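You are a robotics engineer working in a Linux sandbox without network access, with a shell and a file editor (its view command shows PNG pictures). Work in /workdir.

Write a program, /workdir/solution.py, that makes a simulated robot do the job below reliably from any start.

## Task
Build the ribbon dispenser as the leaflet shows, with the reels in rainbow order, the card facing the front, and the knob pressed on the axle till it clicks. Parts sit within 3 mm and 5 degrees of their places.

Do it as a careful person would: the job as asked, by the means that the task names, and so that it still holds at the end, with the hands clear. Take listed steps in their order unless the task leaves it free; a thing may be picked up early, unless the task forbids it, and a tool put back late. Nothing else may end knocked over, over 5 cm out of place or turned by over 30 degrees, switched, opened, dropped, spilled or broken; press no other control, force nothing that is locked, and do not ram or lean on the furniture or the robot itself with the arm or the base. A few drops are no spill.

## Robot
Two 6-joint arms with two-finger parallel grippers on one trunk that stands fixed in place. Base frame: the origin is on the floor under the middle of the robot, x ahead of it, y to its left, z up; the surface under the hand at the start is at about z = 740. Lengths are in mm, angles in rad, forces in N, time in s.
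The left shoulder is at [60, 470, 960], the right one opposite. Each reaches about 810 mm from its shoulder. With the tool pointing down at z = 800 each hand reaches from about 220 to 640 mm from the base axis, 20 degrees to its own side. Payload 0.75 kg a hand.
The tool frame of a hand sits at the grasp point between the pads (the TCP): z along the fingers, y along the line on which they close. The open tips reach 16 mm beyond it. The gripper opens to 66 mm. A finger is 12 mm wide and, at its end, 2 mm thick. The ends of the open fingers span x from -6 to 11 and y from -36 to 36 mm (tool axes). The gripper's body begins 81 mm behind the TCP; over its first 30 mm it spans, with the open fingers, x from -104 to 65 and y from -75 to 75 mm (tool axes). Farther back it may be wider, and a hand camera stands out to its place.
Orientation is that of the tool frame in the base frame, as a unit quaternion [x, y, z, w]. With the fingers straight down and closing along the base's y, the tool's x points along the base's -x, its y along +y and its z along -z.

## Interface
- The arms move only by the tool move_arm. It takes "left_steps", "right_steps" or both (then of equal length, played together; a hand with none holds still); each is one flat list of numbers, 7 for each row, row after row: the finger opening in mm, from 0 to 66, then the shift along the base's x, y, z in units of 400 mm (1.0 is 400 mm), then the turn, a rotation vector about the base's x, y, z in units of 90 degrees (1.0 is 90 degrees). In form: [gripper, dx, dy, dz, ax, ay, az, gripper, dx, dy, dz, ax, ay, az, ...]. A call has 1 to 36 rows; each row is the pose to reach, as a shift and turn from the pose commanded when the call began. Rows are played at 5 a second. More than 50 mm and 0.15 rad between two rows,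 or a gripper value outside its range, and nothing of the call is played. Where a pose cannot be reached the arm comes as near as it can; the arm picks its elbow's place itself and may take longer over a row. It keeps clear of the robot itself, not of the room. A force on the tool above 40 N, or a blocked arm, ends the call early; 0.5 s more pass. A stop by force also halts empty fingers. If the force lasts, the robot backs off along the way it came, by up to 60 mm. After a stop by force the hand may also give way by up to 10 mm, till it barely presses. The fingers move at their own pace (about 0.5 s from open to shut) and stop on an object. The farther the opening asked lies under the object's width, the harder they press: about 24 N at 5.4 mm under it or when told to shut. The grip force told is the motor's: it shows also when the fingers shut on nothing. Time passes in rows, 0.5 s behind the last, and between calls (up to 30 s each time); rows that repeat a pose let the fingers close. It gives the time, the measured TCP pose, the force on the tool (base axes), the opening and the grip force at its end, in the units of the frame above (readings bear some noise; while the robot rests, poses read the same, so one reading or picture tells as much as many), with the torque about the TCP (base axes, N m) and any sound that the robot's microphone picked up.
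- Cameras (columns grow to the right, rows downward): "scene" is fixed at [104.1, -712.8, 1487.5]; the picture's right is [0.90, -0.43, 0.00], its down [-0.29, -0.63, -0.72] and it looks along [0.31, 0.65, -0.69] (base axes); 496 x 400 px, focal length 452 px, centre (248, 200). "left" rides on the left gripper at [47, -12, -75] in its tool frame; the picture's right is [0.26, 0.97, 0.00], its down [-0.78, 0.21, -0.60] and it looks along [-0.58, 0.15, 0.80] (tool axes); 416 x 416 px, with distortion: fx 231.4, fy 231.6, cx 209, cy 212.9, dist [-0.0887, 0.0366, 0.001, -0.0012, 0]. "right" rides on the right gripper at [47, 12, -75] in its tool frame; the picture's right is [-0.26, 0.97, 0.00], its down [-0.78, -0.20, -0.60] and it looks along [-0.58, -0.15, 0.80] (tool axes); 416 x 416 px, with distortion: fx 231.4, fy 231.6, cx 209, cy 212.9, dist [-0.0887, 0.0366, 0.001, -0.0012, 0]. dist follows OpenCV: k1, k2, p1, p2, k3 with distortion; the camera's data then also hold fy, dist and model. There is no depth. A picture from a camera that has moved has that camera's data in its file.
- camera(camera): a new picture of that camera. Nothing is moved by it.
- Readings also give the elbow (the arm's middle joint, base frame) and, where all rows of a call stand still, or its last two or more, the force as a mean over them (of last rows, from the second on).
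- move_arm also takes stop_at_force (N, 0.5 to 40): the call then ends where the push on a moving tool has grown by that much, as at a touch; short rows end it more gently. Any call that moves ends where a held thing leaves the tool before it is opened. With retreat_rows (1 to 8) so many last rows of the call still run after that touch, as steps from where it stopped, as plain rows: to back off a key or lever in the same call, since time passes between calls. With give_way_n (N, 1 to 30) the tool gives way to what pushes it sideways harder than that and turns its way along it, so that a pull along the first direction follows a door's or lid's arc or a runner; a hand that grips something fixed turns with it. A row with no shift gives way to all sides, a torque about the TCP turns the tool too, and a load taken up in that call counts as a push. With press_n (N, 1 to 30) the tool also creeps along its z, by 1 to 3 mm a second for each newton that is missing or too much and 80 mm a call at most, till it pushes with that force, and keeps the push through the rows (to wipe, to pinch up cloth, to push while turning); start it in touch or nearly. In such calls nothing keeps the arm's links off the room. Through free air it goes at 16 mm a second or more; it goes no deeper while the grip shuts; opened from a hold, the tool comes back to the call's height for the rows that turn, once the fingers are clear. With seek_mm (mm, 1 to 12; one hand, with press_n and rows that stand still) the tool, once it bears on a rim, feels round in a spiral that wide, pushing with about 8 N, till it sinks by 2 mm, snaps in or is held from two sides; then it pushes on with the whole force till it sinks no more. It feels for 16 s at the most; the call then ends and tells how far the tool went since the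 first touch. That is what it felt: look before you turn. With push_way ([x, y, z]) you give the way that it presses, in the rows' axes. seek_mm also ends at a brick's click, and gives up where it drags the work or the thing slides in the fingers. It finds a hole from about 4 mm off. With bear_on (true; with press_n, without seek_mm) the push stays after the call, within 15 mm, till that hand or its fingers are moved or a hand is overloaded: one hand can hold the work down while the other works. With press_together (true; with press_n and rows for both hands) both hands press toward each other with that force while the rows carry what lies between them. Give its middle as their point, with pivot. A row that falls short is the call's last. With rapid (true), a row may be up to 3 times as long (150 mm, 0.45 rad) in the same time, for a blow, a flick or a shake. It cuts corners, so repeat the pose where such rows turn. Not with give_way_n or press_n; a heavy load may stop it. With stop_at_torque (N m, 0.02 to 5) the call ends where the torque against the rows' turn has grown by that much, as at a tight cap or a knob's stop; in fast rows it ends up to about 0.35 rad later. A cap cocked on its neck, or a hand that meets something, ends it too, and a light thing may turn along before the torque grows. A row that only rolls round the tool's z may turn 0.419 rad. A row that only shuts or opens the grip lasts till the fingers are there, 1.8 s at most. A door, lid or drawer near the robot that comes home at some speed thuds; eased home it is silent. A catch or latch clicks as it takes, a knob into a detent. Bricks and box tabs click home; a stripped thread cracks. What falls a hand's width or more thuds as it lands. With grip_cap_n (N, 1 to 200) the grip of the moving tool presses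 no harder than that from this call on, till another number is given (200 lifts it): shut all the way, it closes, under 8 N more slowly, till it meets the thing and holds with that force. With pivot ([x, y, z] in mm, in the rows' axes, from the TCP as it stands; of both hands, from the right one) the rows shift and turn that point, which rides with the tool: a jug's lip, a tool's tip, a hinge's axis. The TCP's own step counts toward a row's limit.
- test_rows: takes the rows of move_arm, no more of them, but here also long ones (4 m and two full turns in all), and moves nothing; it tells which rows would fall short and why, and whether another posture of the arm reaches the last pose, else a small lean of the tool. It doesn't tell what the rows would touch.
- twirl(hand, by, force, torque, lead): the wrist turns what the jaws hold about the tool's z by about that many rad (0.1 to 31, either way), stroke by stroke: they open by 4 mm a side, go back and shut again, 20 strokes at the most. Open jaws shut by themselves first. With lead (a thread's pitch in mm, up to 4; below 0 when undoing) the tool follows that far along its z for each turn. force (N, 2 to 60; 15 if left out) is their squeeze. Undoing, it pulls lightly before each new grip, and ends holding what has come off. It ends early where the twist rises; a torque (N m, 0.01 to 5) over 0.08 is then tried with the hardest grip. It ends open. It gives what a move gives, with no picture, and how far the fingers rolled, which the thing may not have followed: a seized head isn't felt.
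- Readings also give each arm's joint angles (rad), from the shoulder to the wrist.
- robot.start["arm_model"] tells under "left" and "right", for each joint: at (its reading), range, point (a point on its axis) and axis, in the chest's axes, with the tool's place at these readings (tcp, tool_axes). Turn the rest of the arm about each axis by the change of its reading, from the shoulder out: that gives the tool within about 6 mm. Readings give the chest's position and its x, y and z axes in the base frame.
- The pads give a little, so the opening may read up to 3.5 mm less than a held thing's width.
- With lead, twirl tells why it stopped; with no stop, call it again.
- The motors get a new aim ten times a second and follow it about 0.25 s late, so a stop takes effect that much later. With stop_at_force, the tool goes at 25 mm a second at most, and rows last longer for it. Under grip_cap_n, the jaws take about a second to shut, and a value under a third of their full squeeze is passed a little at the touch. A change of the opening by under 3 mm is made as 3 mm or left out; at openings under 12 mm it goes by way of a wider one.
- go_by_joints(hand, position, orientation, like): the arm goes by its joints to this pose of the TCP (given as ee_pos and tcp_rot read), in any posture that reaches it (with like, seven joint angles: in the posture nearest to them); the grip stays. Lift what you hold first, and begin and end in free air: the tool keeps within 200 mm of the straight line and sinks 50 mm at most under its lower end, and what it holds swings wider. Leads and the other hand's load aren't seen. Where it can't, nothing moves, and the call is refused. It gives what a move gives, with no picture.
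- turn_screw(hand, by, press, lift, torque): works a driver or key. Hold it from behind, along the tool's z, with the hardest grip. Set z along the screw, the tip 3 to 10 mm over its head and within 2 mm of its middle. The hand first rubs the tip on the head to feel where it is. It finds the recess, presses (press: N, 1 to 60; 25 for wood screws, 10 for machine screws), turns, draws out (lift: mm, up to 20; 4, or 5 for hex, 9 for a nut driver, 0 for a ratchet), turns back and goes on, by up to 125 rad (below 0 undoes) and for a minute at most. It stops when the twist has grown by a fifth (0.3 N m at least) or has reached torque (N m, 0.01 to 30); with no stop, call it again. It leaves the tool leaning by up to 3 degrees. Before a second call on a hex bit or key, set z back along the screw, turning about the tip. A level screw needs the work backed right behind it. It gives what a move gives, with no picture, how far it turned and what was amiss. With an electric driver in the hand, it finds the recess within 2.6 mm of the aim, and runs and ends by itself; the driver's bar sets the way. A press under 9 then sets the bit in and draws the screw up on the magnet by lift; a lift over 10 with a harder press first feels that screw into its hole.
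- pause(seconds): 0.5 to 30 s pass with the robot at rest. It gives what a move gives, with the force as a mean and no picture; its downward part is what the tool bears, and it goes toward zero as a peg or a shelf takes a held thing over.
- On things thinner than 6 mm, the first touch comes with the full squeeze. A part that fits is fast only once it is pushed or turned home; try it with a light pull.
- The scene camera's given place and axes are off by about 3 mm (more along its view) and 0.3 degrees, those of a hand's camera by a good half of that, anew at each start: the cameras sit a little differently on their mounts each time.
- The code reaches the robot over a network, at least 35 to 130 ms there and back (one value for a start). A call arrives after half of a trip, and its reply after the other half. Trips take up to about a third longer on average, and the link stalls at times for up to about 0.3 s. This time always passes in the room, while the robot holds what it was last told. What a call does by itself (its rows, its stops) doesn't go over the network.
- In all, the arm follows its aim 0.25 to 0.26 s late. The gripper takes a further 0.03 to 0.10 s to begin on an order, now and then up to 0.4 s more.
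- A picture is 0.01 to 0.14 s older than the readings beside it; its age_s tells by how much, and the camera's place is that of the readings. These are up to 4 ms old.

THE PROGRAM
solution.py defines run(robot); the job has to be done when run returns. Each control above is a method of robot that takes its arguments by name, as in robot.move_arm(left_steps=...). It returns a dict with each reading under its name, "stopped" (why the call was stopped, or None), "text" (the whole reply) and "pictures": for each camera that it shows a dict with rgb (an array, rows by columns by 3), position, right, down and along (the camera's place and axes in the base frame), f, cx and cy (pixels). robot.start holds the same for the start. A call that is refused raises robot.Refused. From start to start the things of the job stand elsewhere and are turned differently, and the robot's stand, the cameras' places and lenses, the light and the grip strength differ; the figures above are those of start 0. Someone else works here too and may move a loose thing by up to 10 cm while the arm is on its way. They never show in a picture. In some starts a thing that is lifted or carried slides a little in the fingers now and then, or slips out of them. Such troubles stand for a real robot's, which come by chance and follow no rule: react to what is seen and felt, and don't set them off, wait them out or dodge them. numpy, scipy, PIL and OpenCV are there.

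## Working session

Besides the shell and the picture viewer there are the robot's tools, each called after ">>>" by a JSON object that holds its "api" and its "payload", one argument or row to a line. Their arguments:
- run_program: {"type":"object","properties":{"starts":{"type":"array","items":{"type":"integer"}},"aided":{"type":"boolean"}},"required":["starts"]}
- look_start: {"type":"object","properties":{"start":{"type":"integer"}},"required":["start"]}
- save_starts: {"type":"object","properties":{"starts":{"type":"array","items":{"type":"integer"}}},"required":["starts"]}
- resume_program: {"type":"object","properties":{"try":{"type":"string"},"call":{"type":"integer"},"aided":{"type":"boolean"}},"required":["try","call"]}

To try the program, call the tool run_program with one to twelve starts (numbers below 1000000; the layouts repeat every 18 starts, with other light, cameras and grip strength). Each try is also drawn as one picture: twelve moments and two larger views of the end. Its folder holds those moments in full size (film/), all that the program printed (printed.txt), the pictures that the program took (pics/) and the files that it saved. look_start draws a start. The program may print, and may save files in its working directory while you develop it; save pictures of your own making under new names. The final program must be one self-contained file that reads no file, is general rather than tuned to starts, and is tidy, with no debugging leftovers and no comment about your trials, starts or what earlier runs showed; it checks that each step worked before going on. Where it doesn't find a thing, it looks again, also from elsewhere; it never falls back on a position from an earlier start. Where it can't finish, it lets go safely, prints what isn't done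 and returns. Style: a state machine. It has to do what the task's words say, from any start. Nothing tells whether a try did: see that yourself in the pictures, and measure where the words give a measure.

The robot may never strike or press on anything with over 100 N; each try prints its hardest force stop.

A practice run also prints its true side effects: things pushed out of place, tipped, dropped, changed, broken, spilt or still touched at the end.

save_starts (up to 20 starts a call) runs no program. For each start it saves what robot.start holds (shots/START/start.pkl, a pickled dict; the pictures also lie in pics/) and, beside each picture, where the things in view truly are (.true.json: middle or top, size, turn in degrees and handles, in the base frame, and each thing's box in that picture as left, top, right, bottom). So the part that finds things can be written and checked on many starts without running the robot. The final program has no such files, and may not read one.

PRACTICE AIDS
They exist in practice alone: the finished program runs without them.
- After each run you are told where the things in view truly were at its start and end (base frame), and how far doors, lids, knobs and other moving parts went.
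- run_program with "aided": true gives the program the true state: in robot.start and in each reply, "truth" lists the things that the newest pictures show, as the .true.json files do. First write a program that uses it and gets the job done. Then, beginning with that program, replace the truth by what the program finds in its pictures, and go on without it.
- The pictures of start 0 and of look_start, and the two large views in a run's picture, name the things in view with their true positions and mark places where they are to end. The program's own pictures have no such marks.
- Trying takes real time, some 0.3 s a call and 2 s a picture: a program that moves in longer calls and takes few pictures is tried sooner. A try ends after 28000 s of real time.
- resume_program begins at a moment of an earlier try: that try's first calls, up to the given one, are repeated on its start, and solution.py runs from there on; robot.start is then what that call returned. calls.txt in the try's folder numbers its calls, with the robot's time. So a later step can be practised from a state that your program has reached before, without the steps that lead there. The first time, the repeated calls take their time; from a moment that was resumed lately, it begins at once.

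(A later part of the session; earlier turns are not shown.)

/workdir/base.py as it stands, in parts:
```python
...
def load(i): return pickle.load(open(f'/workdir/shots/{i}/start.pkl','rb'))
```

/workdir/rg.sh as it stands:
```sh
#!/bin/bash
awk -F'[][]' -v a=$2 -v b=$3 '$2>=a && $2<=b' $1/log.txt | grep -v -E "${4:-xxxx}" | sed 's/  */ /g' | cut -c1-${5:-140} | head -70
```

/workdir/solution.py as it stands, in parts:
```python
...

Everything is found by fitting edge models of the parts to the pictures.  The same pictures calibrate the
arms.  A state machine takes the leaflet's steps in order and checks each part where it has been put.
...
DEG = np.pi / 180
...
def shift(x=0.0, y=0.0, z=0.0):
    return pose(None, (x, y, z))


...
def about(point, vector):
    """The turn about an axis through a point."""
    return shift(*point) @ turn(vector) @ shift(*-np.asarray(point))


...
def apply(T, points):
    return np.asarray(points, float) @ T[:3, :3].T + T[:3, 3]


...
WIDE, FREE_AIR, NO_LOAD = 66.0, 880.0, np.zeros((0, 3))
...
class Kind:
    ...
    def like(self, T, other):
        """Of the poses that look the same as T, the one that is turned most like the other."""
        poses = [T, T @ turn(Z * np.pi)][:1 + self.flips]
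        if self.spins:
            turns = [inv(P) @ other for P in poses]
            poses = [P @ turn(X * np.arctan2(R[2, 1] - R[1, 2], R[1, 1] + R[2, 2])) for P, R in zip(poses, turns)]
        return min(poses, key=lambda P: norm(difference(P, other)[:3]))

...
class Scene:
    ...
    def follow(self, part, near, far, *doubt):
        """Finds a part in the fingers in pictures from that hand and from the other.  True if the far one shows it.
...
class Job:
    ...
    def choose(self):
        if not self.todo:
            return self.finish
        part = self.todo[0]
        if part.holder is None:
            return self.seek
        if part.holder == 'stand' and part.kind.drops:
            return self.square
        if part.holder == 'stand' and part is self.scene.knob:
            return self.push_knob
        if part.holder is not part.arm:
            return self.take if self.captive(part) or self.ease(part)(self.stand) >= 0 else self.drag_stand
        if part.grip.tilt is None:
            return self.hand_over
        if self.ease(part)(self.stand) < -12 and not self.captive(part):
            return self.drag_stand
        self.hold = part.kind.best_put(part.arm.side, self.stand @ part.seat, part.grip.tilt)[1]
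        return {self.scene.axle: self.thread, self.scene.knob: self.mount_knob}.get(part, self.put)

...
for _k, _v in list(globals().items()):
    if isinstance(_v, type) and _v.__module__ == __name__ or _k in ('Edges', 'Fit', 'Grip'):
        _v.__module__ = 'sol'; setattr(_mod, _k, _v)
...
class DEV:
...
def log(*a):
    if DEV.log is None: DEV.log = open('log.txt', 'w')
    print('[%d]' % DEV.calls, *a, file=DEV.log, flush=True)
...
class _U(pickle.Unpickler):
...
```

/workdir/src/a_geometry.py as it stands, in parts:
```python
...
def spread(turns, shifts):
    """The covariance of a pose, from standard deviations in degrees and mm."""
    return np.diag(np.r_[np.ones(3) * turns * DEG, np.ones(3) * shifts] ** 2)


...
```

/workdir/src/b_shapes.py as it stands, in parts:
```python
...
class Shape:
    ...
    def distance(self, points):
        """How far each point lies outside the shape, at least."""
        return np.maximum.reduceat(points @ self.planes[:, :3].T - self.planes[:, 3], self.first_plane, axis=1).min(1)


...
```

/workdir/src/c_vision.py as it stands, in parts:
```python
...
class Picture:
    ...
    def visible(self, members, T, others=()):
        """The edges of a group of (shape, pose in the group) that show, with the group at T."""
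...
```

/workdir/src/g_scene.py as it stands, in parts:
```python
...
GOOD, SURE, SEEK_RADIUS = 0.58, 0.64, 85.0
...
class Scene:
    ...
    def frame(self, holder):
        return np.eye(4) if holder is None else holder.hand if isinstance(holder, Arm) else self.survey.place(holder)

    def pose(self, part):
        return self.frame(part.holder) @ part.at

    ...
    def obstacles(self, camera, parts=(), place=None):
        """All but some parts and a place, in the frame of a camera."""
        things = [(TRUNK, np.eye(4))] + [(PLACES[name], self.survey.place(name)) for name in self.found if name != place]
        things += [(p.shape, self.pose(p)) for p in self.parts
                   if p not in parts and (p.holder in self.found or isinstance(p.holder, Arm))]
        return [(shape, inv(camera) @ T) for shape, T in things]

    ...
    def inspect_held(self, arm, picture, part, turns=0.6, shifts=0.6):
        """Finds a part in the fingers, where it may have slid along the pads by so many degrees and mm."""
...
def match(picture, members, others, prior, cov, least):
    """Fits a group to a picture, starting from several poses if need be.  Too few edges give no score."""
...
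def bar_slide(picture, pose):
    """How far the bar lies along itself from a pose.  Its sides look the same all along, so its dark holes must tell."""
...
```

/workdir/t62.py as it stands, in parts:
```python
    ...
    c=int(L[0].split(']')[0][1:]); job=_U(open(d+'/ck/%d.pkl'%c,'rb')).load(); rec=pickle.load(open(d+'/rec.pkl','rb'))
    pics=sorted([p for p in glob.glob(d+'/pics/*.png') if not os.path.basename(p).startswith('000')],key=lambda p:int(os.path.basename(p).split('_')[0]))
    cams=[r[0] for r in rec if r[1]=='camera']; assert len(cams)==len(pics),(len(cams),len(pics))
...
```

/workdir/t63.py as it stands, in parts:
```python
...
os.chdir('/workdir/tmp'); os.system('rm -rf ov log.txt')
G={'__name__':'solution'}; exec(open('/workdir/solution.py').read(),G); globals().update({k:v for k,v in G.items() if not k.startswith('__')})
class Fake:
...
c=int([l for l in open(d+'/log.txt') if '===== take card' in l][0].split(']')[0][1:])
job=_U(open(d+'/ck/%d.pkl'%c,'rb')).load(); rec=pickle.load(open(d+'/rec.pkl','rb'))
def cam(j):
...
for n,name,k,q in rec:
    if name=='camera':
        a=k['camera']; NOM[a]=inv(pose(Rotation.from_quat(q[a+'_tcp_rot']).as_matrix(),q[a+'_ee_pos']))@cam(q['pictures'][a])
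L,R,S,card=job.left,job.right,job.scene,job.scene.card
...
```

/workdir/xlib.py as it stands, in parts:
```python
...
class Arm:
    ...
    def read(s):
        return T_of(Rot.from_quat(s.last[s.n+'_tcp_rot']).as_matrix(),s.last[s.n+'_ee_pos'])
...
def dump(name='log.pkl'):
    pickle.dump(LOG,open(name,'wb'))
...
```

```bash
cd /workdir; python3 - <<'E'
s=open('t63.py').read()
s=s.replace("    if name=='camera':\n","    if name!='camera': last=q\n    else:\n").replace("q[a+'_tcp_rot']","last[a+'_tcp_rot']").replace("q[a+'_ee_pos']","last[a+'_ee_pos']")
open('t63.py','w').write(s)
E
cp tmp/m.png tmp/m056.png; python3 t63.py; grep -E "CARD|REJECT" tmp/log.txt | cut -c1-170;  ./rg.sh runs/056_start71 1290 1364 'STAND|glide|travel' 150 | head -50
```

```text
1464_right True [443.5 -42.3 742.4] r[ -0.   -0.  -91.8]
True True
True True
tilt 20
grasp tips in card [-4.  0. 15.] r[  0. 160.   0.] sd [0.5 0.5 0.5] r[0.4 0.4 0.4]
True
lift tips in card [-4.5 -0.  15. ] r[  0.  159.9  -0.1] sd [0.6 0.2 0.9] r[0.3 0.8 0.3]
True True
witness tips in card [-4.5 -0.  15. ] r[  0.  159.9  -0.1] sd [0.6 0.2 0.9] r[0.3 0.8 0.3]
True True True
1508_left tips in card [-4.7 -0.  13.2] r[  0.  160.7  -0.1] sd [0.3 0.3 0.3] r[0.3 0.3 0.3]
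True True True
1515_left tips in card [-4.3 -0.  13.2] r[  0.1 160.8  -0.3] sd [0.3 0.3 0.3] r[0.3 0.3 0.3]
True True True
1522_left tips in card [-3.7  0.2 12.9] r[ -0.  160.7   0.1] sd [0.3 0.3 0.3] r[0.3 0.3 0.3]
[1485]   fit CARD score 0.88 n 83 moved [-0.1  0.2  0.2] r[ 0.3 -0.1 -0.2] sd [0.9 0.6 1.4] r[1.2 1.2 0.3] 0.01s
[1488]   fit CARD score 0.92 n 83 moved [0.2 0.2 0.3] r[ 0.6 -0.2  0.1] sd [1.  0.5 1.2] r[1.  1.1 0.3] 0.01s
[1501]   fit CARD score 0.67 n 44 moved [0.4 0.  0. ] r[0.1 0.1 0. ] sd [0.6 0.2 0.9] r[0.3 0.8 0.3] 0.09s
[1507]   fit CARD score 0.47 n 44 moved [-0.2  0.1  0.1] r[ 0.  -0.1 -0. ] sd [0.7 0.2 1. ] r[0.3 0.8 0.3] 0.07s
[1507]   fit CARD score 0.57 n 69 moved [  6.2  -0.3 -26.2] r[-0.1 -0.5 -0.2] sd [1.4 0.2 1.7] r[0.2 3.7 0.3] 0.06s
[1507]   fit CARD score 0.81 n 62 moved [2.7 0.  2.2] r[-0.  -0.1  0.2] sd [0.6 0.6 0.4] r[0.6 0.8 0.6] 0.02s
[1507] REJECT (8, 5) 0.56 0.30
[1509]   fit CARD score 0.58 n 42 moved [-0.2  0.1  0.2] r[ 0.1 -0.1 -0. ] sd [0.6 0.2 1. ] r[0.3 0.7 0.3] 0.08s
[1509]   fit CARD score 0.58 n 43 moved [-0.6  0.1  0.9] r[ 0.1 -0.4  0. ] sd [0.6 0.2 1.2] r[0.2 1.  0.3] 0.06s
[1509]   fit CARD score 0.78 n 61 moved [0.4 0.7 1.8] r[ 0.1 -0.7  0.1] sd [0.5 0.5 0.3] r[0.6 0.6 0.6] 0.10s
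[1516]   fit CARD score 0.63 n 43 moved [-0.5  0.  -0.5] r[ 0.1 -0.3  0.1] sd [0.5 0.1 0.6] r[0.3 0.6 0.3] 0.07s
[1516]   fit CARD score 0.81 n 60 moved [0.2 0.4 0.5] r[-0.   0.1 -0.1] sd [0.5 0.5 0.3] r[0.6 0.6 0.6] 0.02s
[1523]   fit CARD score 0.66 n 43 moved [-0.7 -0.3 -0.4] r[-0.2  0.  -0.1] sd [0.4 0.2 0.6] r[0.3 0.6 0.3] 0.08s
[1523]   fit CARD score 0.76 n 60 moved [0.1 0.3 0.7] r[-0.   0.1  0. ] sd [0.5 0.5 0.4] r[0.6 0.6 0.6] 0.10s
[1292] grip left 0 -> 0.7 29.1 hand moved [ 0.4 0.1 -0.4] r[-0. -0. -0.2]
[1297] fit CARD score 0.70 n 37 moved [ 0.2 0.1 -0. ] r[0.1 0.2 0.1] sd [0.9 0.2 0.8] r[0.3 1.4 0.3] 0.08s
[1297] ===== choose card t=1516 real 955
[1297] ===== put card t=1516 real 955
[1303] fit CARD score 0.47 n 38 moved [-0.1 -0. -0.2] r[ 0. 0.3 -0.1] sd [1. 0.2 0.9] r[0.3 1.4 0.3] 0.08s
[1303] fit CARD score 0.45 n 92 moved [ 12.9 -0.3 -35.8] r[ 0.2 -3.4 -0.2] sd [1.9 0.2 1.7] r[0.3 4. 0.3] 0.07s
[1303] fit CARD score 0.86 n 47 moved [-0.9 0. -1.5] r[ 0. 1.2 -0.2] sd [0.8 0.6 0.5] r[0.6 0.9 0.5] 0.02s
[1305] fit CARD score 0.40 n 40 moved [0.1 0.1 0.2] r[ 0.1 -0. 0.1] sd [0.6 0.1 0.6] r[0.3 0.7 0.3] 0.04s
[1305] fit CARD score 0.44 n 98 moved [ 6.5 -1.1 -31.6] r[-0.1 -1.7 0.1] sd [2.1 0.2 1.7] r[0.3 3.1 0.3] 0.08s
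[1305] fit CARD score 0.86 n 47 moved [ 0.1 -0.6 0.7] r[-0.1 -0. -0.2] sd [0.5 0.5 0.4] r[0.6 0.5 0.5] 0.02s
[1312] fit CARD score 0.67 n 40 moved [-0.2 0. -0.2] r[-0.1 -0.1 0. ] sd [0.6 0.1 0.6] r[0.3 0.7 0.2] 0.05s
[1312] fit CARD score 0.85 n 48 moved [ 0.1 -0.5 0.8] r[-0.1 -0.1 -0.2] sd [0.6 0.5 0.4] r[0.6 0.6 0.5] 0.02s
[1319] fit CARD score 0.63 n 38 moved [-0. -0.1 -0.1] r[-0.1 -0. -0.1] sd [0.6 0.1 0.6] r[0.3 0.7 0.3] 0.05s
[1319] fit CARD score 0.78 n 48 moved [ 0.2 -0.3 0.1] r[-0.1 0.1 -0.1] sd [0.5 0.4 0.4] r[0.6 0.6 0.5] 0.11s
[1323] GATE card [-0.8 -1. 7.7]
[1324] GATE card [ 0.3 -0.4 8.4]
[1326] SWEEP 5 [ 1.2 -0.3 6.5]
[1327] SWEPT [ 2.5 -0.3 6.6]
[1329] SWEEP 9 [2.9 0.7 6.3]
[1330] SWEPT [2.3 0.5 6.3]
[1339] fit CARD score 0.46 n 38 moved [0.1 0. 0.1] r[0.1 0. 0.1] sd [0.6 0.1 0.5] r[0.3 0.7 0.3] 0.09s
[1339] fit CARD score 0.52 n 38 moved [-0. 0.1 -0.1] r[0.1 1.3 0. ] sd [1.9 0.3 1.5] r[0.3 3.3 0.3] 0.07s
[1339] fit CARD score 0.78 n 48 moved [ 1. 0. -0.9] r[-0. -0.3 -0.2] sd [0.9 0.7 0.4] r[0.6 0.9 0.6] 0.15s
[1341] fit CARD score 0.55 n 38 moved [0.1 0.2 0.2] r[0.1 0. 0. ] sd [0.5 0.1 0.5] r[0.3 0.7 0.2] 0.04s
[1341] fit CARD score 0.59 n 37 moved [-0.9 0.1 0.6] r[0.1 1.5 0. ] sd [1.9 0.3 1.5] r[0.3 3.1 0.3] 0.07s
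[1341] fit CARD score 0.77 n 48 moved [ 0.6 -0.2 0.4] r[-0. -1.4 -0.2] sd [0.6 0.5 0.3] r[0.6 0.8 0.5] 0.11s
[1348] fit CARD score 0.73 n 38 moved [-0.2 0.1 -0.2] r[-0. 0.1 -0.2] sd [0.5 0.1 0.5] r[0.3 0.6 0.2] 0.05s
[1348] fit CARD score 0.86 n 48 moved [-0.2 -0.2 0.5] r[-0.1 -0.1 -0.2] sd [0.5 0.4 0.3] r[0.6 0.6 0.5] 0.01s
[1354] fit CARD score 0.76 n 38 moved [ 0. -0.1 -0.1] r[-0. 0. -0.1] sd [0.6 0.1 0.5] r[0.3 0.7 0.3] 0.04s
[1354] fit CARD score 0.83 n 37 moved [-0.3 -0.1 0.3] r[-0.1 0.1 0.1] sd [0.6 0.4 0.4] r[0.6 0.7 0.5] 0.02s
[1358] GATE card [-1.4 -1.4 9.6]
[1359] GATE card [ 0.6 -0.7 10.4]
[1360] GATE card [0.7 1.2 9.3]
[1361] GATE card [0.3 0.6 8. ]
[1364] DOWN card [-0.3 -0.7 0.3]
[1364] ===== let_go card t=1584 real 1010
```

```bash
cd /workdir; df -h . | tail -1; cat > t64.py <<'E'
# replays a dev try with its own program, and dumps the inputs of every Scene.follow
import sys,glob,os,pickle,numpy as np,io,contextlib
from PIL import Image
d=os.path.abspath(sys.argv[1]); out='/workdir/tmp/fol/'+os.path.basename(d); os.makedirs(out,exist_ok=True); os.chdir(out)
G={'__name__':'solution'}; exec(open(d+'/solution.py').read(),G); DEV=G['DEV']; DEV.overlay=False
rec=pickle.load(open(d+'/rec.pkl','rb'))
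pics=sorted([p for p in glob.glob(d+'/pics/*.png') if not os.path.basename(p).startswith('000')],key=lambda p:int(os.path.basename(p).split('_')[0]))
cams=[r[0] for r in rec if r[1]=='camera']; PIC=dict(zip(cams,pics))
class Off(Exception): pass
class Fake:
    start={}; Refused=KeyboardInterrupt
    def __getattr__(s,name):
        def call(**k):
            n=DEV.calls
            if n>len(rec) or rec[n-1][1]!=name or k.get('camera')!=rec[n-1][2].get('camera'): raise Off()
            q=dict(rec[n-1][3])
            if name=='camera': q['pictures']={k['camera']:dict(q['pictures'][k['camera']],rgb=np.array(Image.open(PIC[n]).convert('RGB')))}
            return q
        return call
DEV.robot=G['Spy'](Fake()); DEV.t0=0
Scene=G['Scene']; _f=Scene.follow
def f(self,part,near,far,*doubt):
    keep=[(p,p.image,p.fields) for p in (near,far)]
    for p in (near,far): p.image=p.image.astype(np.uint8); p.fields={}
    reply,self.rig.reply=self.rig.reply,None
    with open('%04d_%s.pkl'%(DEV.calls,part.name.replace(' ','')),'wb') as h: G['_P'](h).dump((self,part,near,far,doubt))
    self.rig.reply=reply
    for p,i,fl in keep: p.image,p.fields=i,fl
    return _f(self,part,near,far,*doubt)
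Scene.follow=f
L=[l.split() for l in open(d+'/log.txt') if '=====' in l]; off=0
for l in L:
    if l[2] in ('put','thread','mount_knob'):
        c=int(l[0][1:-1]); job=G['_U'](open(d+'/ck/%d.pkl'%c,'rb')).load(); DEV.calls=c
        if job.dev_state!=l[2]: continue
        try: getattr(job,l[2])()
        except (Off,G['Trouble']): off+=1
print(os.path.basename(d),len(glob.glob('*.pkl')),'off',off)
E
time (ls -d runs/056_start* runs/050_start* | xargs -P2 -n1 python3 t64.py 2>&1 | tail -22)
```

```text
/dev/vda        252G   12G   70G  14% /
Still running in the background as job /tmp/bash_jobs.1000/e56ea8208fd1 (pid 12266).
```

View /workdir/tmp/m056.png

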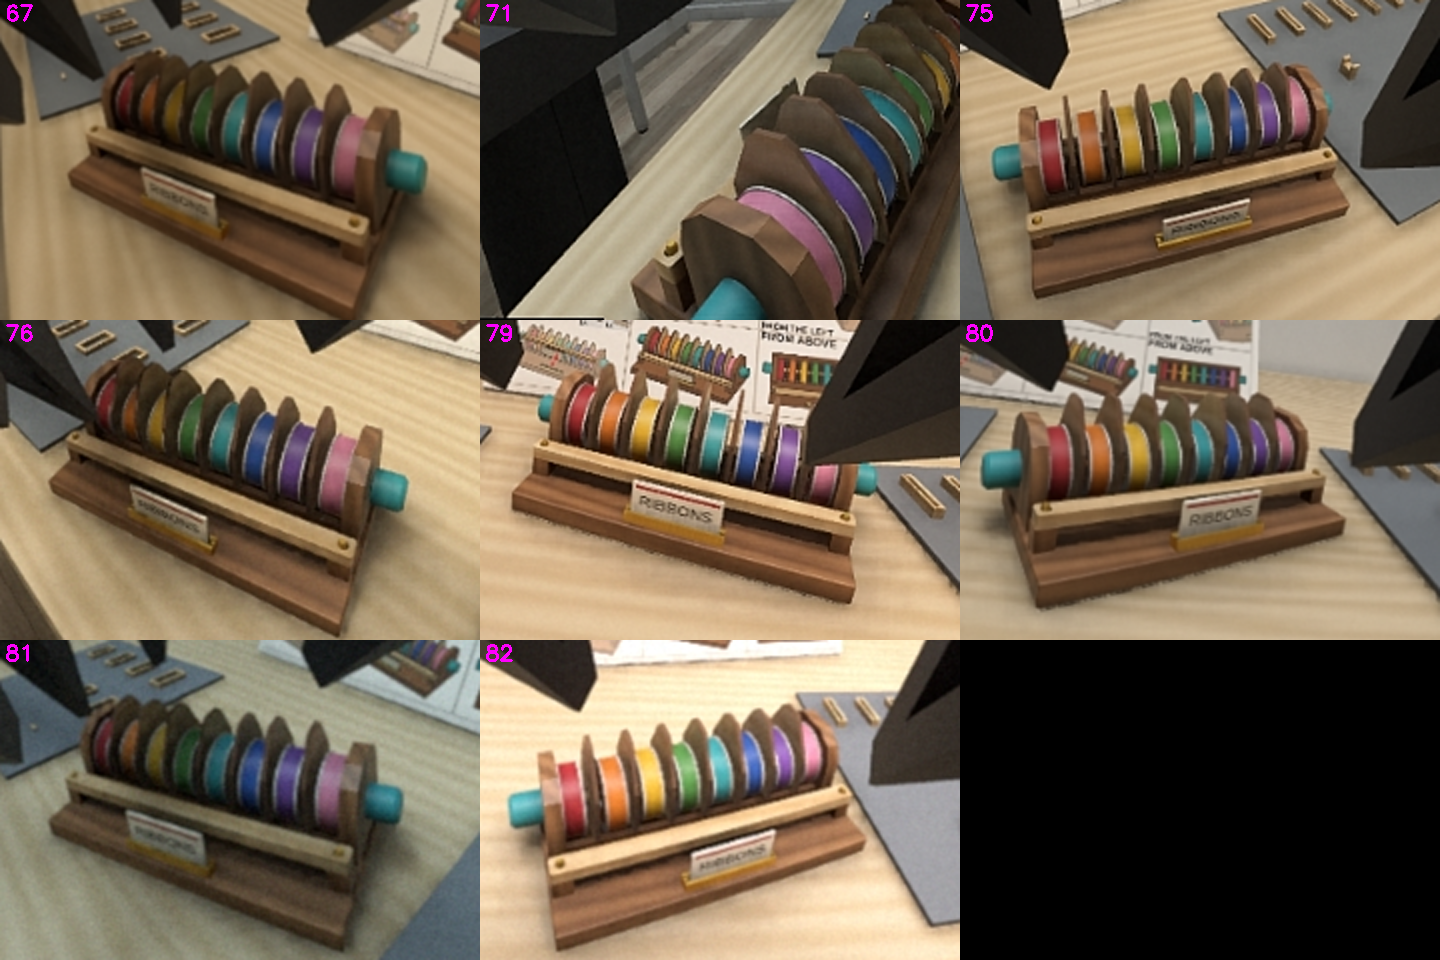

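```bash
cd /workdir; grep -n "TROUBLE" runs/056_start75/log.txt runs/056_start82/log.txt; n=$(grep TROUBLE runs/056_start75/log.txt | head -1 | tr -d '[' | cut -d']' -f1); ./rg.sh runs/056_start75 $((n-22)) $((n+3)) 'fit STAND' 170;  n=$(grep TROUBLE runs/056_start82/log.txt | head -1 | tr -d '[' | cut -d']' -f1); ./rg.sh runs/056_start82 $((n-12)) $((n+1)) 'xxx' 170
```

```text
runs/056_start75/log.txt:1378:[1187] TROUBLE the knob does not go on the axle
runs/056_start82/log.txt:202:[201] TROUBLE the fingers do not get round the yellow reel
[1165] glide right by [ 0.9 0.9 -4.3] err [-2.5 -1.4 -1.8] r[-0.3 0.4 0.2] lead [3.7 0.9 2.8] F [-3.9 -1.6 3.4] w 41.4
[1166] glide right by [ 2.5 1.4 -3.1] err [-2.8 -1. -1.3] r[-0.2 0.8 -0.1] lead [5. 1.1 3.2] F [-6.1 -2.6 4.5] w 41.4
[1167] grip right 0 -> 20.7 27.0 hand moved [ 1.8 0.2 -0.1] r[ 0.1 -0.7 0.1]
[1170] fit KNOB score 0.95 n 55 moved [-0.4 -0. 0.4] r[-0. -0.5 0. ] sd [0.3 0.1 0.2] r[0.3 0.4 0.3] 0.01s
[1170] fit KNOB score 0.00 n 0 moved [ 0. 0. -0.] r[ 0. 0. -0.] sd [0.7 0.6 0.6] r[0.7 0.7 0.7] 0.00s
[1171] glide left by [ 2.1 -5.8 -5.3] err [ 0. 2.6 -0.3] r[ 0.3 0.4 -0.1] lead [ 3.9 -4.8 9.5] F [-11. 8.8 3.3] w 20.7
[1172] glide left by [-0.2 -3.7 -5. ] err [0.3 1.1 0.3] r[ 0.3 0.4 -0.1] lead [ 3.6 -4.8 9.1] F [-12.5 8.7 3.7] w 20.7
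[1173] glide left by [-0.5 -2.1 -5.6] err [1.3 0.6 1.5] r[ 0. 0.1 -0. ] lead [ 2.5 -4.9 7.8] F [-9.8 7.5 3.7] w 20.7
[1174] glide left by [-1.5 -1.6 -6.8] err [ 0.4 -0.5 1.4] r[ 0. 0.1 -0. ] lead [ 2.8 -4.1 7.1] F [-8.7 6.2 3.7] w 20.7
[1175] glide left by [-0.6 -0.6 -6.7] err [ 0.1 0.1 -0.3] r[0. 0.1 0. ] lead [ 3. -4.5 8. ] F [-10.2 8. 3.8] w 20.7
[1178] fit KNOB score 0.95 n 55 moved [-0.1 -0. 0.1] r[-0. -0.3 0. ] sd [0.3 0.1 0.2] r[0.3 0.4 0.3] 0.02s
[1178] fit KNOB score 0.00 n 0 moved [0. 0. 0.] r[-0. -0. -0.] sd [0.7 0.6 0.6] r[0.7 0.7 0.7] 0.00s
[1178] DOCK 9 12.4 [-0. 0.1 -0.1]
[1179] glide left by [-0.6 -3.4 -0.1] err [-1. 0.4 -0.7] r[-0.2 0. -0.3] lead [ 4. -4.9 8.6] F [-11.6 8.3 3.8] w 20.7
[1179] DOCK 7 9.2 [-0. 1.1 0.6]
[1180] glide left by [ 0.6 -2.4 0.6] err [-0.5 -0.2 0.2] r[-0.1 -0.1 -0.1] lead [ 3.9 -4.4 8.1] F [-10.2 6.6 3.3] w 20.7
[1180] DOCK 5.5 6.7 [-0. 0.5 -0.2]
[1181] glide left by [ 0.2 -1.2 -0.2] err [0.4 0.3 0.5] r[-0.1 0. 0. ] lead [ 3.2 -4.9 7.8] F [-12.8 8.5 3.1] w 20.7
[1181] DOCK 4.5 5.9 [-0. -0.4 -0.5]
[1182] glide left by [-0.6 -1.3 -0.5] err [0.2 0.5 0.3] r[-0.2 -0. -0. ] lead [ 3.3 -5.3 7.8] F [-10.8 7.9 3.1] w 20.7
[1182] DOCK 3.5 5.0 [ 0. -0.1 -0.3]
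[1183] glide left by [-0.4 -1.5 -0.3] err [-0.7 -0. -0.2] r[-0.1 0.2 0.1] lead [ 4.1 -4.9 8.2] F [-11.3 9.4 3.9] w 20.7
[1183] DOCK 3 3.3 [0. 0.7 0.2]
[1183] DOCK 2.5 3.3 [0. 0.7 0.2]
[1183] DOCK 2.5 3.3 [0. 0.7 0.2]
[1183] DOCK 2.5 3.3 [0. 0.7 0.2]
[1183] DOCK -1.5 3.3 [0. 0.7 0.2]
[1184] glide left by [-0.3 -4.9 0.2] err [ 1.1 -1. -0.4] r[ 0.1 -0.5 0.2] lead [ 2.6 -3.9 8.5] F [0.8 1. 3.1] w 20.7
[1184] DOCK -5 -2.2 [-0. -1.3 0.5]
[1185] glide left by [-1.8 -2.5 0.4] err [ 1.8 2.2 -0.5] r[ 0.1 -0.2 0.4] lead [ 1.4 -6.6 8.8] F [-2.7 5.6 4.1] w 20.7
[1186] glide left by [-2.3 -4.5 1.1] err [ 2.7 4.2 -1.4] r[ 0.1 -0.1 0.3] lead [-0.4 -9.5 9.9] F [-14.8 15.2 5.2] w 20.7
[1186] TIP [-10.6 1.8 -0.9] right [117.6 22.1 34.5]
[1187] glide left by [-3.1 -6.1 1.4] err [ 3.1 5.5 -1.2] r[ 0.3 -0. 0.4] lead [ -2.2 -12.8 10.4] F [-14.4 17.3 5.4] w 20.7
[1187] TIP [-10.1 2. -0.7] right [117.7 22.1 34.4]
[1187] TROUBLE the knob does not go on the axle
[1187] ===== recover knob t=1403 real 842
[1188] glide left by [ 2.1 20. 0.7] err [-2.6 -8.8 -5.9] r[-0.3 0.3 -0.3] lead [ 6. -3.8 32. ] F [ 13.7 -10.2 -7.3] w 20.7
[1189] glide left by [ 0. 0. 10.] err [ 0.1 -0.4 0.4] r[-0.1 -0.1 -0. ] lead [ 5.1 -4.4 30.8] F [11.8 -7.5 -6. ] w 20.7
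[1190] glide left by [ -0.1 0.4 108.3] err [-3.6 1.7 -5. ] r[0.3 0.6 0. ] lead [ 4. -3.2 35.7] F [-1.6 1. -6.5] w 20.7
[190] travel left [619.3 277.3 862.2] margin 50 err [ -2.9 -0.4 -19.6] r[ 0.5 1.8 -0. ]
[192] fit LEFT_MAT score 0.88 n 519 moved [ 0.1 -0.1 0.2] r[-0. 0. 0.1] sd [0.2 0.2 0.3] r[0.1 0.1 0.1] 0.05s
[192] fit REEL score 0.81 n 59 moved [-0.1 0.3 -0.2] r[-0. -0.2 -0.2] sd [0.2 0.6 1. ] r[1.5 0.5 0.4] 0.02s
[193] glide left by [ 3.5 0.3 -13.2] err [-1.1 -0.1 0. ] r[ 0.2 0.4 -0.2] lead [1.2 1.5 3.9] F [ 3.7 -2.9 3.1] w 66.1
[195] fit LEFT_MAT score 0.86 n 488 moved [-0.1 -0.1 0.1] r[-0. 0. -0.1] sd [0.1 0.2 0.3] r[0.1 0.1 0.1] 0.08s
[195] fit REEL score 0.75 n 60 moved [ 0.1 -0. 0. ] r[ 0. -0. -0.2] sd [0.1 0.5 1. ] r[1.5 0.4 0.4] 0.13s
[196] glide left by [ 1.1 -0.2 -15.6] err [-1.2 1.3 0.2] r[ 0.1 -0.2 -0.1] lead [2.2 0.1 3.7] F [ 4. -1.9 3.3] w 33.9
[197] glide left by [ 1.2 -1.3 -4.4] err [-1.8 1.3 -2.1] r[ 0.3 0.2 -0.1] lead [ 3.6 -0.8 5.9] F [ 1.9 -1.1 3.1] w 33.9
[198] glide left by [ 1.8 -1.3 -2.3] err [-2.4 1.6 -2.9] r[ 0.4 0.4 -0.2] lead [ 4.9 -1.7 7.7] F [-8.8 2.5 2.9] w 33.9
[199] glide left by [ 2.4 -1.6 -1.4] err [-2.6 1.3 -3.1] r[0.2 0.5 0.3] lead [ 6.1 -2.1 9.1] F [-10.6 3.8 2.8] w 33.9
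[200] glide left by [ 2.6 -1.3 -1.3] err [-1.3 0.8 -2.4] r[0.2 0.6 0.4] lead [ 5.9 -2.1 9.8] F [-15. 6.2 1.4] w 33.9
[201] glide left by [ 1.3 -0.8 -2. ] err [ 3.8 -1.4 3.5] r[-0.3 -0.7 0.1] lead [ 1.7 -0.4 4.9] F [ 3. -0.9 3.4] w 33.9
[201] TROUBLE the fingers do not get round the yellow reel
[201] ===== recover yellow reel t=279 real 146
[202] grip left 39.9 -> 40.0 0.1 hand moved [-0.5 -0.2 -1. ] r[-0. 0.1 -0. ]
```

```bash
cd /workdir; cat /tmp/bash_jobs.1000/e56ea8208fd1/stdout | tr '\n' ';'; cat > t65.py <<'E'
# python3 t65.py tag variant.py part-of-2 : error of follow on dumped cases, plain and with made-up slides
import os; os.environ['OMP_NUM_THREADS']=os.environ['OPENBLAS_NUM_THREADS']='1'
import sys,glob,pickle,numpy as np,itertools,time
os.chdir('/workdir/tmp')
G={'__name__':'solution'}; exec(open('/workdir/tmp/sol_ref.py').read(),G); G['match']=G['_match']; G['log']=lambda *a:None
globals().update({k:v for k,v in G.items() if not k.startswith('__')}); DEV.robot=None; cv2.setNumThreads(1)
def load(f):
    s,part,near,far,doubt=_U(open(f,'rb')).load()
    for p in (near,far): p.image=p.image.astype(np.float32)
    return s,part,near,far,doubt
def err(part,A,B):
    A=part.kind.like(A,B); return norm(apply(A,part.shape.corners)-apply(B,part.shape.corners),axis=1).max()
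tag,half=sys.argv[1],int(sys.argv[3])
if sys.argv[2]!='-': exec(open('/workdir/'+sys.argv[2]).read(),G)
out=[]; t0=time.time()
for r,d in enumerate(sorted(glob.glob('fol/*'))[half::2]):
    files=sorted(glob.glob(d+'/[0-9]*.pkl'))
    for name,fs in itertools.groupby(files,key=lambda f:f.split('/')[-1][5:-4]):
        fs=list(fs); kind=name.rstrip('1234567').replace('guide',''); kind='reel' if 'reel' in name else kind
        if kind=='reel' and name not in [('redreel','greenreel'),('tealreel','pinkreel')][r%2] or kind=='divider' and int(name[-1]) not in (r%7+1,(r+3)%7+1): continue
        for k,f in enumerate(fs[:8] if kind=='axle' else fs):
            if kind=='axle' and k%2: continue
            s,part,near,far,doubt=load(f); at,cov=part.at,part.cov
            ref=load(fs[min(k+2,len(fs)-1)])[1].at; rng=np.random.default_rng(int(f.split('/')[-1][:4]))
            row=[f,kind,bool(doubt)]
            for slide in (0,1):
                a=rng.uniform(0,2*np.pi); m=about([0,0,-4],Y*rng.uniform(-7,7)*DEG*(0.3 if kind in('bar','axle') else 1))@shift(4.5*np.cos(a),0,4.5*np.sin(a))
                part.at,part.cov=(m@at if slide else at),cov; part.arm.load=NO_LOAD
                seen=s.follow(part,near,far,*doubt); row+=[err(part,part.at,ref),bool(seen)]
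            out.append(row)
pickle.dump(out,open('res_%s_%d.pkl'%(tag,half),'wb')); print(tag,'%.0fs'%(time.time()-t0))
E
cat > t66.py <<'E'
import sys,pickle,numpy as np
for tag in sys.argv[1:]:
    R=sum([pickle.load(open('/workdir/tmp/res_%s_%d.pkl'%(tag,h),'rb')) for h in (0,1)],[]); print(tag)
    for kind in ('reel','divider','axle','knob','bar','card'):
        o=[]
        for w in (True,False):
            A=np.array([r[3:] for r in R if r[1]==kind and r[2]==w],float)
            o.append('n%3d med %.1f >2.5:%2d >6:%2d unseen %2d | slid med %.1f >2.5:%2d >9:%2d'%(len(A),np.median(A[:,0]),(A[:,0]>2.5).sum(),(A[:,0]>6).sum(),(A[:,1]==0).sum(),np.median(A[:,2]),(A[:,2]>2.5).sum(),(A[:,2]>9).sum()))
        print(' %-7s'%kind,' || '.join(o))
E
cp solution.py tmp/sol_ref.py; (python3 t65.py old - 0 & python3 t65.py old - 1; wait); python3 t66.py old
```

```text
/dev/vda        252G   12G   70G  14% /;050_start56 86 off 1;050_start55 92 off 0;050_start57 90 off 0;050_start58 91 off 0;050_start59 75 off 1;050_start60 93 off 0;050_start61 92 off 1;050_start62 91 off 0;050_start64 88 off 0;050_start63 104 off 0;050_start65 93 off 0;050_start66 80 off 1;056_start67 93 off 0;056_start71 79 off 1;056_start75 92 off 1;056_start76 92 off 0;056_start79 89 off 0;056_start80 88 off 0;056_start81 90 off 0;056_start82 89 off 0;old 107s
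old 110s
old
 reel    n 42 med 0.4 >2.5: 0 >6: 0 unseen  0 | slid med 0.5 >2.5: 0 >9: 0 || n120 med 0.1 >2.5: 0 >6: 0 unseen  0 | slid med 0.8 >2.5: 9 >9: 0
 divider n 40 med 0.5 >2.5: 0 >6: 0 unseen  0 | slid med 0.5 >2.5: 0 >9: 0 || n120 med 0.2 >2.5: 0 >6: 0 unseen  0 | slid med 4.3 >2.5:97 >9:20
 axle    n 28 med 0.2 >2.5: 2 >6: 0 unseen  7 | slid med 2.7 >2.5:17 >9: 0 || n 47 med 0.6 >2.5: 3 >6: 0 unseen  1 | slid med 3.3 >2.5:31 >9: 1
 knob    n 33 med 0.4 >2.5: 0 >6: 0 unseen  1 | slid med 0.8 >2.5: 5 >9: 0 || n 60 med 0.2 >2.5: 1 >6: 0 unseen 41 | slid med 0.9 >2.5:18 >9: 0
 bar     n 20 med 0.5 >2.5: 0 >6: 0 unseen  0 | slid med 0.8 >2.5: 4 >9: 0 || n 60 med 0.2 >2.5: 0 >6: 0 unseen  0 | slid med 3.4 >2.5:45 >9: 0
 card    n 27 med 0.6 >2.5: 0 >6: 0 unseen  1 | slid med 0.9 >2.5: 4 >9: 0 || n 69 med 0.2 >2.5: 1 >6: 0 unseen  0 | slid med 5.3 >2.5:59 >9: 2
```

```bash
cd /workdir; cat > v1.py <<'E'
PADS = np.array([(0, 0, z) for z in (-3, -8, -13)], float)
def inspect(self, arm, picture, part, cov):
    camera, members, others = arm.camera, [(part.shape, np.eye(4))], self.obstacles(arm.camera, [part])
    fit = match(picture, members, others, inv(camera) @ self.pose(part), cov, 12)
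    slide = bar_slide(picture, fit.pose) if part is self.bar and arm is not part.arm and cov[3, 3] > 4 else 0
    if slide:
        fit = match(picture, members, others, fit.pose @ shift(slide), cov, 12)
    at = inv(self.frame(part.holder)) @ camera @ fit.pose
    if fit.score <= GOOD or part.holder is part.arm and part.shape.distance(apply(inv(at), PADS)).min() > 2:
        return 0
    part.at, part.cov = at, fit.cov
    return fit.score - GOOD
def follow(self, part, near, far, *doubt):
    arm, members = part.arm, [(part.shape, np.eye(4))]
    others, before, guesses = self.obstacles(arm.camera, [part]), (part.at, part.cov), []
    for near_doubt, far_doubt, bonus in (((), doubt, B0), ((), () if doubt else (8, 5), B1), ((8, 5), doubt, 0)):
        part.at, part.cov = before
        self.inspect_held(arm, near, part, *near_doubt)
        seen = self.inspect_held(arm.other, far, part, *far_doubt)
        fit = near.fit(lambda T: near.visible(members, T, others), inv(arm.mount) @ part.at, spread(0.5, 0.5), None, (2, 2))
        guesses.append((max(fit.score - LOW, 0) + seen + bonus, seen, part.at, part.cov))
        if min(fit.score, seen + GOOD) > EARLY: break
    _, seen, part.at, part.cov = max(guesses, key=lambda guess: guess[0])
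    return seen
Scene.inspect, Scene.follow = inspect, follow
B0,B1,LOW,EARLY=0.08,0.0,0.5,0.8
E
(python3 t65.py v1 v1.py 0 & python3 t65.py v1 v1.py 1; wait); python3 t66.py v1
```

```text
v1 200s
v1 218s
v1
 reel    n 42 med 0.4 >2.5: 0 >6: 0 unseen  0 | slid med 0.5 >2.5: 0 >9: 0 || n120 med 0.1 >2.5: 0 >6: 0 unseen  0 | slid med 0.6 >2.5: 0 >9: 0
 divider n 40 med 0.5 >2.5: 0 >6: 0 unseen  0 | slid med 0.5 >2.5: 0 >9: 0 || n120 med 0.2 >2.5: 0 >6: 0 unseen  0 | slid med 1.0 >2.5:30 >9: 2
 axle    n 28 med 0.7 >2.5: 2 >6: 0 unseen  8 | slid med 1.6 >2.5: 9 >9: 0 || n 47 med 0.7 >2.5: 5 >6: 0 unseen  0 | slid med 1.7 >2.5:16 >9: 0
 knob    n 33 med 0.7 >2.5: 3 >6: 0 unseen  1 | slid med 1.4 >2.5: 5 >9: 0 || n 60 med 0.2 >2.5: 1 >6: 0 unseen 41 | slid med 0.5 >2.5: 2 >9: 0
 bar     n 20 med 0.5 >2.5: 0 >6: 0 unseen  0 | slid med 0.7 >2.5: 3 >9: 0 || n 60 med 0.2 >2.5: 1 >6: 0 unseen  0 | slid med 2.4 >2.5:29 >9: 0
 card    n 27 med 0.6 >2.5: 0 >6: 0 unseen  0 | slid med 0.8 >2.5: 3 >9: 0 || n 69 med 0.2 >2.5: 3 >6: 0 unseen  0 | slid med 1.0 >2.5:19 >9: 2
```

```bash
cd /workdir; python3 - <<'E'
s=open('t65.py').read()
a=s.index("                part.at,part.cov=(m@at"); b=s.index("            out.append(row)")
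s=s[:a]+'''                H=[]; arm,members=part.arm,[(part.shape,np.eye(4))]; others=s.obstacles(arm.camera,[part]); start=(m@at if slide else at)
                for nd in ((),(8,5)):
                    part.at,part.cov=start,cov; n0=s.inspect_held(arm,near,part,*nd); mid=part.at,part.cov
                    for fd in (None,(),(8,5)):
                        part.at,part.cov=mid
                        seen=0 if fd is None else s.inspect_held(arm.other,far,part,*fd)
                        fit=near.fit(lambda T: near.visible(members,T,others),inv(arm.mount)@part.at,spread(.5,.5),None,(2,2))
                        H.append((n0,fit.score,seen,err(part,part.at,ref),err(part,part.at,start)))
                row.append(np.array(H))
'''+s[b:]
open('t67.py','w').write(s)
E
(python3 t67.py h v1.py 0 & python3 t67.py h v1.py 1; wait)
```

```text
h 262s
h 270s
```

```bash
cd /workdir; cat > t68.py <<'E'
import pickle,numpy as np,itertools
np.set_printoptions(precision=2,suppress=True,linewidth=200)
R=sum([pickle.load(open('/workdir/tmp/res_h_%d.pkl'%h,'rb')) for h in (0,1)],[])
K=np.array([r[1] for r in R]); W=np.array([r[2] for r in R]); H=np.array([[r[3],r[4]] for r in R])  # case, slide, hyp, (n0,near,far,err,moved)
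def pick(b,low,wn,pen,use):
    v=np.maximum(H[...,1]-low,0)*wn+H[...,2]-pen*H[...,4]+np.where(W[:,None,None],b[0],b[1])
    v=np.where(np.isin(np.arange(6),use),v,-9)
    return np.take_along_axis(H[...,3],v.argmax(2)[...,None],2)[...,0]
def rep(E):
    return ' '.join('%s %d/%d|%d'%(k[:3],(E[K==k,0]>2.5).sum(),(E[K==k,0]>6).sum(),(E[K==k,1]>2.5).sum()) for k in ('reel','divider','axle','knob','bar','card'))+' mean %.3f %.3f'%tuple(E.mean(0))
print('oracle',rep(H[...,3].min(2)))
for h in range(6): print('hyp',h,rep(H[:,:,h,3]))
res=[]
for use in ((1,2,4),(1,2,5),(1,2,4,5),(1,2)):
  for low in (0.3,0.5):
    for wn in (0.5,1):
      for pen in (0,0.01,0.02):
        for wf in (0,0.04):
          for wnear in (0,0.04):
            for wfw in (-0.04,0):
              E=pick((np.array([0,0,-wfw,0,-wnear,-wnear-wfw]),np.array([0,0,-wf,0,-wnear,-wnear-wf])),low,wn,pen,use)
              res.append((4*(E[:,0]>2.5).sum()+(E[:,1]>2.5).sum(),use,low,wn,pen,wf,wnear,wfw,rep(E)))
res.sort(key=lambda r:r[0])
for use in ((1,2,4),(1,2,5),(1,2,4,5),(1,2)):
    for r in [r for r in res if r[1]==use][:3]: print(r)
E
python3 t68.py
```

```text
oracle ree 0/0|0 div 0/0|3 axl 1/0|1 kno 1/0|3 bar 0/0|2 car 0/0|8 mean 0.268 0.551
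hyp 0 ree 1/0|135 div 5/1|158 axl 12/0|59 kno 2/0|66 bar 2/0|77 car 2/1|96 mean 0.600 5.066
hyp 1 ree 0/0|38 div 0/0|131 axl 9/0|51 kno 3/0|54 bar 0/0|50 car 2/1|81 mean 0.416 3.648
hyp 2 ree 1/0|1 div 0/0|8 axl 24/1|36 kno 8/0|40 bar 1/0|16 car 7/1|16 mean 0.759 1.546
hyp 3 ree 0/0|16 div 11/0|81 axl 10/0|10 kno 1/0|3 bar 7/1|32 car 14/3|48 mean 1.001 2.203
hyp 4 ree 0/0|3 div 1/0|51 axl 8/0|8 kno 2/0|4 bar 2/0|12 car 6/1|35 mean 0.576 1.494
hyp 5 ree 1/0|1 div 0/0|5 axl 22/1|20 kno 8/0|10 bar 4/0|9 car 8/1|18 mean 0.790 1.047
(np.int64(118), (1, 2, 4), 0.3, 1, 0, 0, 0, -0.04, 'ree 0/0|0 div 0/0|14 axl 9/0|13 kno 2/0|4 bar 2/0|7 car 3/0|16 mean 0.534 0.989')
(np.int64(121), (1, 2, 4), 0.3, 1, 0, 0, 0.04, -0.04, 'ree 0/0|0 div 0/0|13 axl 8/0|14 kno 2/0|4 bar 2/0|10 car 4/1|16 mean 0.516 1.083')
(np.int64(123), (1, 2, 4), 0.3, 1, 0, 0, 0, 0, 'ree 0/0|0 div 0/0|14 axl 10/0|13 kno 2/0|4 bar 2/0|8 car 3/0|16 mean 0.539 0.949')
(np.int64(126), (1, 2, 5), 0.3, 1, 0, 0, 0, -0.04, 'ree 0/0|0 div 0/0|12 axl 7/0|19 kno 2/0|7 bar 3/0|7 car 5/0|13 mean 0.521 1.032')
(np.int64(128), (1, 2, 5), 0.3, 0.5, 0, 0, 0, 0, 'ree 0/0|0 div 0/0|11 axl 9/1|20 kno 2/0|6 bar 2/0|7 car 5/0|12 mean 0.545 1.038')
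(np.int64(131), (1, 2, 5), 0.3, 1, 0, 0, 0, 0, 'ree 0/0|0 div 0/0|12 axl 8/0|19 kno 2/0|7 bar 2/0|8 car 6/1|13 mean 0.528 1.012')
(np.int64(122), (1, 2, 4, 5), 0.3, 1, 0, 0, 0, -0.04, 'ree 0/0|0 div 0/0|11 axl 9/0|12 kno 2/0|4 bar 3/0|6 car 5/0|13 mean 0.546 0.910')
(np.int64(123), (1, 2, 4, 5), 0.3, 1, 0, 0, 0, 0, 'ree 0/0|0 div 0/0|11 axl 10/0|12 kno 2/0|4 bar 2/0|7 car 5/0|13 mean 0.546 0.873')
(np.int64(123), (1, 2, 4, 5), 0.3, 1, 0, 0, 0.04, -0.04, 'ree 0/0|0 div 0/0|11 axl 8/0|14 kno 2/0|4 bar 2/0|9 car 6/1|13 mean 0.518 1.030')
(np.int64(189), (1, 2), 0.3, 1, 0, 0, 0, -0.04, 'ree 0/0|1 div 0/0|16 axl 7/0|37 kno 2/0|37 bar 1/0|20 car 4/1|22 mean 0.495 1.628')
(np.int64(189), (1, 2), 0.3, 1, 0, 0, 0.04, -0.04, 'ree 0/0|1 div 0/0|16 axl 7/0|37 kno 2/0|37 bar 1/0|20 car 4/1|22 mean 0.495 1.628')
(np.int64(191), (1, 2), 0.3, 0.5, 0, 0, 0, -0.04, 'ree 0/0|1 div 0/0|16 axl 9/0|38 kno 3/0|36 bar 1/0|19 car 3/0|17 mean 0.506 1.572')
```

```bash
cd /workdir; cat >> t68.py <<'E'
E=pick((np.array([0,0,.02,0,0,0]),np.array([0,0,-0.02,0,-.02,0])),0.3,1,0,(1,2,4)); print(rep(E))
for i in np.where((E[:,0]>2.5)&(K!='axle'))[0]:
    print(R[i][0][4:],W[i],' | '.join('%.2f %.2f e%.1f m%.1f'%tuple(H[i,0,h,1:]) for h in (0,1,2,4)))
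for k in ('reel','divider','axle','knob','bar','card'):
    print(k,'near',np.percentile(H[K==k,0,1,1],[1,10,50]),'far',np.percentile(H[K==k,0,1,2]+.58,[1,10,50]),'slid: near',np.percentile(H[K==k,1,1,1],[50,90,99]),'far',np.percentile(H[K==k,1,1,2]+.58,[50,90,99]))
E
python3 t68.py | tail -16
```

```text
(np.int64(189), (1, 2), 0.3, 1, 0, 0, 0.04, -0.04, 'ree 0/0|1 div 0/0|16 axl 7/0|37 kno 2/0|37 bar 1/0|20 car 4/1|22 mean 0.495 1.628')
(np.int64(191), (1, 2), 0.3, 0.5, 0, 0, 0, -0.04, 'ree 0/0|1 div 0/0|16 axl 9/0|38 kno 3/0|36 bar 1/0|19 car 3/0|17 mean 0.506 1.572')
ree 0/0|0 div 0/0|19 axl 8/0|13 kno 2/0|4 bar 2/0|12 car 3/0|16 mean 0.478 1.052
050_start55/1340_card.pkl False 0.66 0.00 e2.0 m0.4 | 0.64 0.01 e0.0 m2.0 | 0.67 0.28 e4.2 m6.2 | 0.74 0.27 e4.5 m6.4
050_start55/1347_card.pkl False 0.82 0.00 e1.2 m1.2 | 0.86 0.08 e1.3 m1.3 | 0.87 0.26 e4.3 m4.3 | 0.85 0.26 e4.3 m4.3
056_start67/1206_guidebar.pkl False 0.76 0.00 e1.3 m1.7 | 0.71 0.24 e0.3 m0.6 | 0.74 0.25 e0.6 m1.1 | 0.75 0.29 e3.7 m4.4
056_start67/1212_guidebar.pkl False 0.86 0.00 e1.1 m1.3 | 0.85 0.21 e0.0 m0.3 | 0.82 0.27 e2.8 m3.0 | 0.82 0.27 e2.9 m3.1
056_start67/1281_card.pkl False 0.90 0.00 e2.5 m0.1 | 0.90 0.22 e2.6 m0.3 | 0.88 0.20 e2.7 m0.7 | 0.90 0.20 e2.8 m0.6
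056_start75/1178_knob.pkl False 0.93 0.00 e3.2 m0.2 | 0.93 0.00 e3.2 m0.2 | 0.93 0.00 e3.2 m0.2 | 0.93 0.00 e3.2 m0.3
050_start66/1138_knob.pkl True 0.98 0.00 e2.3 m0.1 | 0.96 0.07 e2.6 m0.7 | 0.26 0.08 e3.0 m2.0 | 0.96 0.07 e2.6 m0.7
reel near [0.69 0.78 0.88] far [0.69 0.78 0.86] slid: near [0.81 0.92 0.96] far [0.84 0.91 0.94]
divider near [0.7  0.76 0.87] far [0.62 0.68 0.78] slid: near [0.82 0.91 0.94] far [0.65 0.81 0.85]
axle near [0.73 0.81 0.9 ] far [0.58 0.58 0.83] slid: near [0.85 0.91 0.95] far [0.78 0.93 1.  ]
knob near [0.37 0.81 0.93] far [0.58 0.58 0.65] slid: near [0.65 0.94 0.98] far [0.58 0.87 0.96]
bar near [0.68 0.75 0.86] far [0.74 0.81 0.86] slid: near [0.82 0.91 0.96] far [0.83 0.88 0.92]
card near [0.42 0.68 0.86] far [0.58 0.66 0.78] slid: near [0.76 0.92 0.97] far [0.63 0.76 0.84]
```

```bash
cd /workdir; cat > t69.py <<'E'
exec(open('/workdir/t68.py').read().split("print('oracle'")[0])
for bw,b in ((0.04,0.04),(0.05,0.05),(0.06,0.06),(0.08,0.08),(0.02,0.06)):
  for low in (0,0.4):
    print(bw,b,low,rep(pick((np.array([0,0,bw,0,0,0]),np.array([0,b,0,0,0,0])),low,1,0,(1,2,4))))
E
python3 t69.py
```

```text
0.04 0.04 0 ree 0/0|0 div 0/0|20 axl 8/0|14 kno 2/0|4 bar 1/0|13 car 3/0|17 mean 0.443 1.101
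0.04 0.04 0.4 ree 0/0|0 div 0/0|20 axl 8/0|14 kno 4/0|6 bar 1/0|13 car 3/0|17 mean 0.448 1.106
0.05 0.05 0 ree 0/0|0 div 0/0|21 axl 8/0|14 kno 2/0|4 bar 1/0|16 car 3/0|17 mean 0.431 1.129
0.05 0.05 0.4 ree 0/0|0 div 0/0|21 axl 8/0|14 kno 4/0|6 bar 1/0|16 car 3/0|17 mean 0.436 1.133
0.06 0.06 0 ree 0/0|0 div 0/0|23 axl 8/0|16 kno 2/0|4 bar 1/0|18 car 3/0|17 mean 0.430 1.185
0.06 0.06 0.4 ree 0/0|0 div 0/0|23 axl 8/0|16 kno 4/0|6 bar 1/0|18 car 3/0|17 mean 0.434 1.189
0.08 0.08 0 ree 0/0|0 div 0/0|31 axl 8/0|16 kno 2/0|4 bar 1/0|25 car 3/0|19 mean 0.426 1.303
0.08 0.08 0.4 ree 0/0|0 div 0/0|31 axl 8/0|16 kno 4/0|6 bar 1/0|25 car 3/0|19 mean 0.431 1.307
0.02 0.06 0 ree 0/0|0 div 0/0|23 axl 8/0|15 kno 2/0|4 bar 1/0|19 car 3/0|17 mean 0.431 1.170
0.02 0.06 0.4 ree 0/0|0 div 0/0|23 axl 8/0|15 kno 4/0|4 bar 1/0|19 car 3/0|17 mean 0.435 1.170
```

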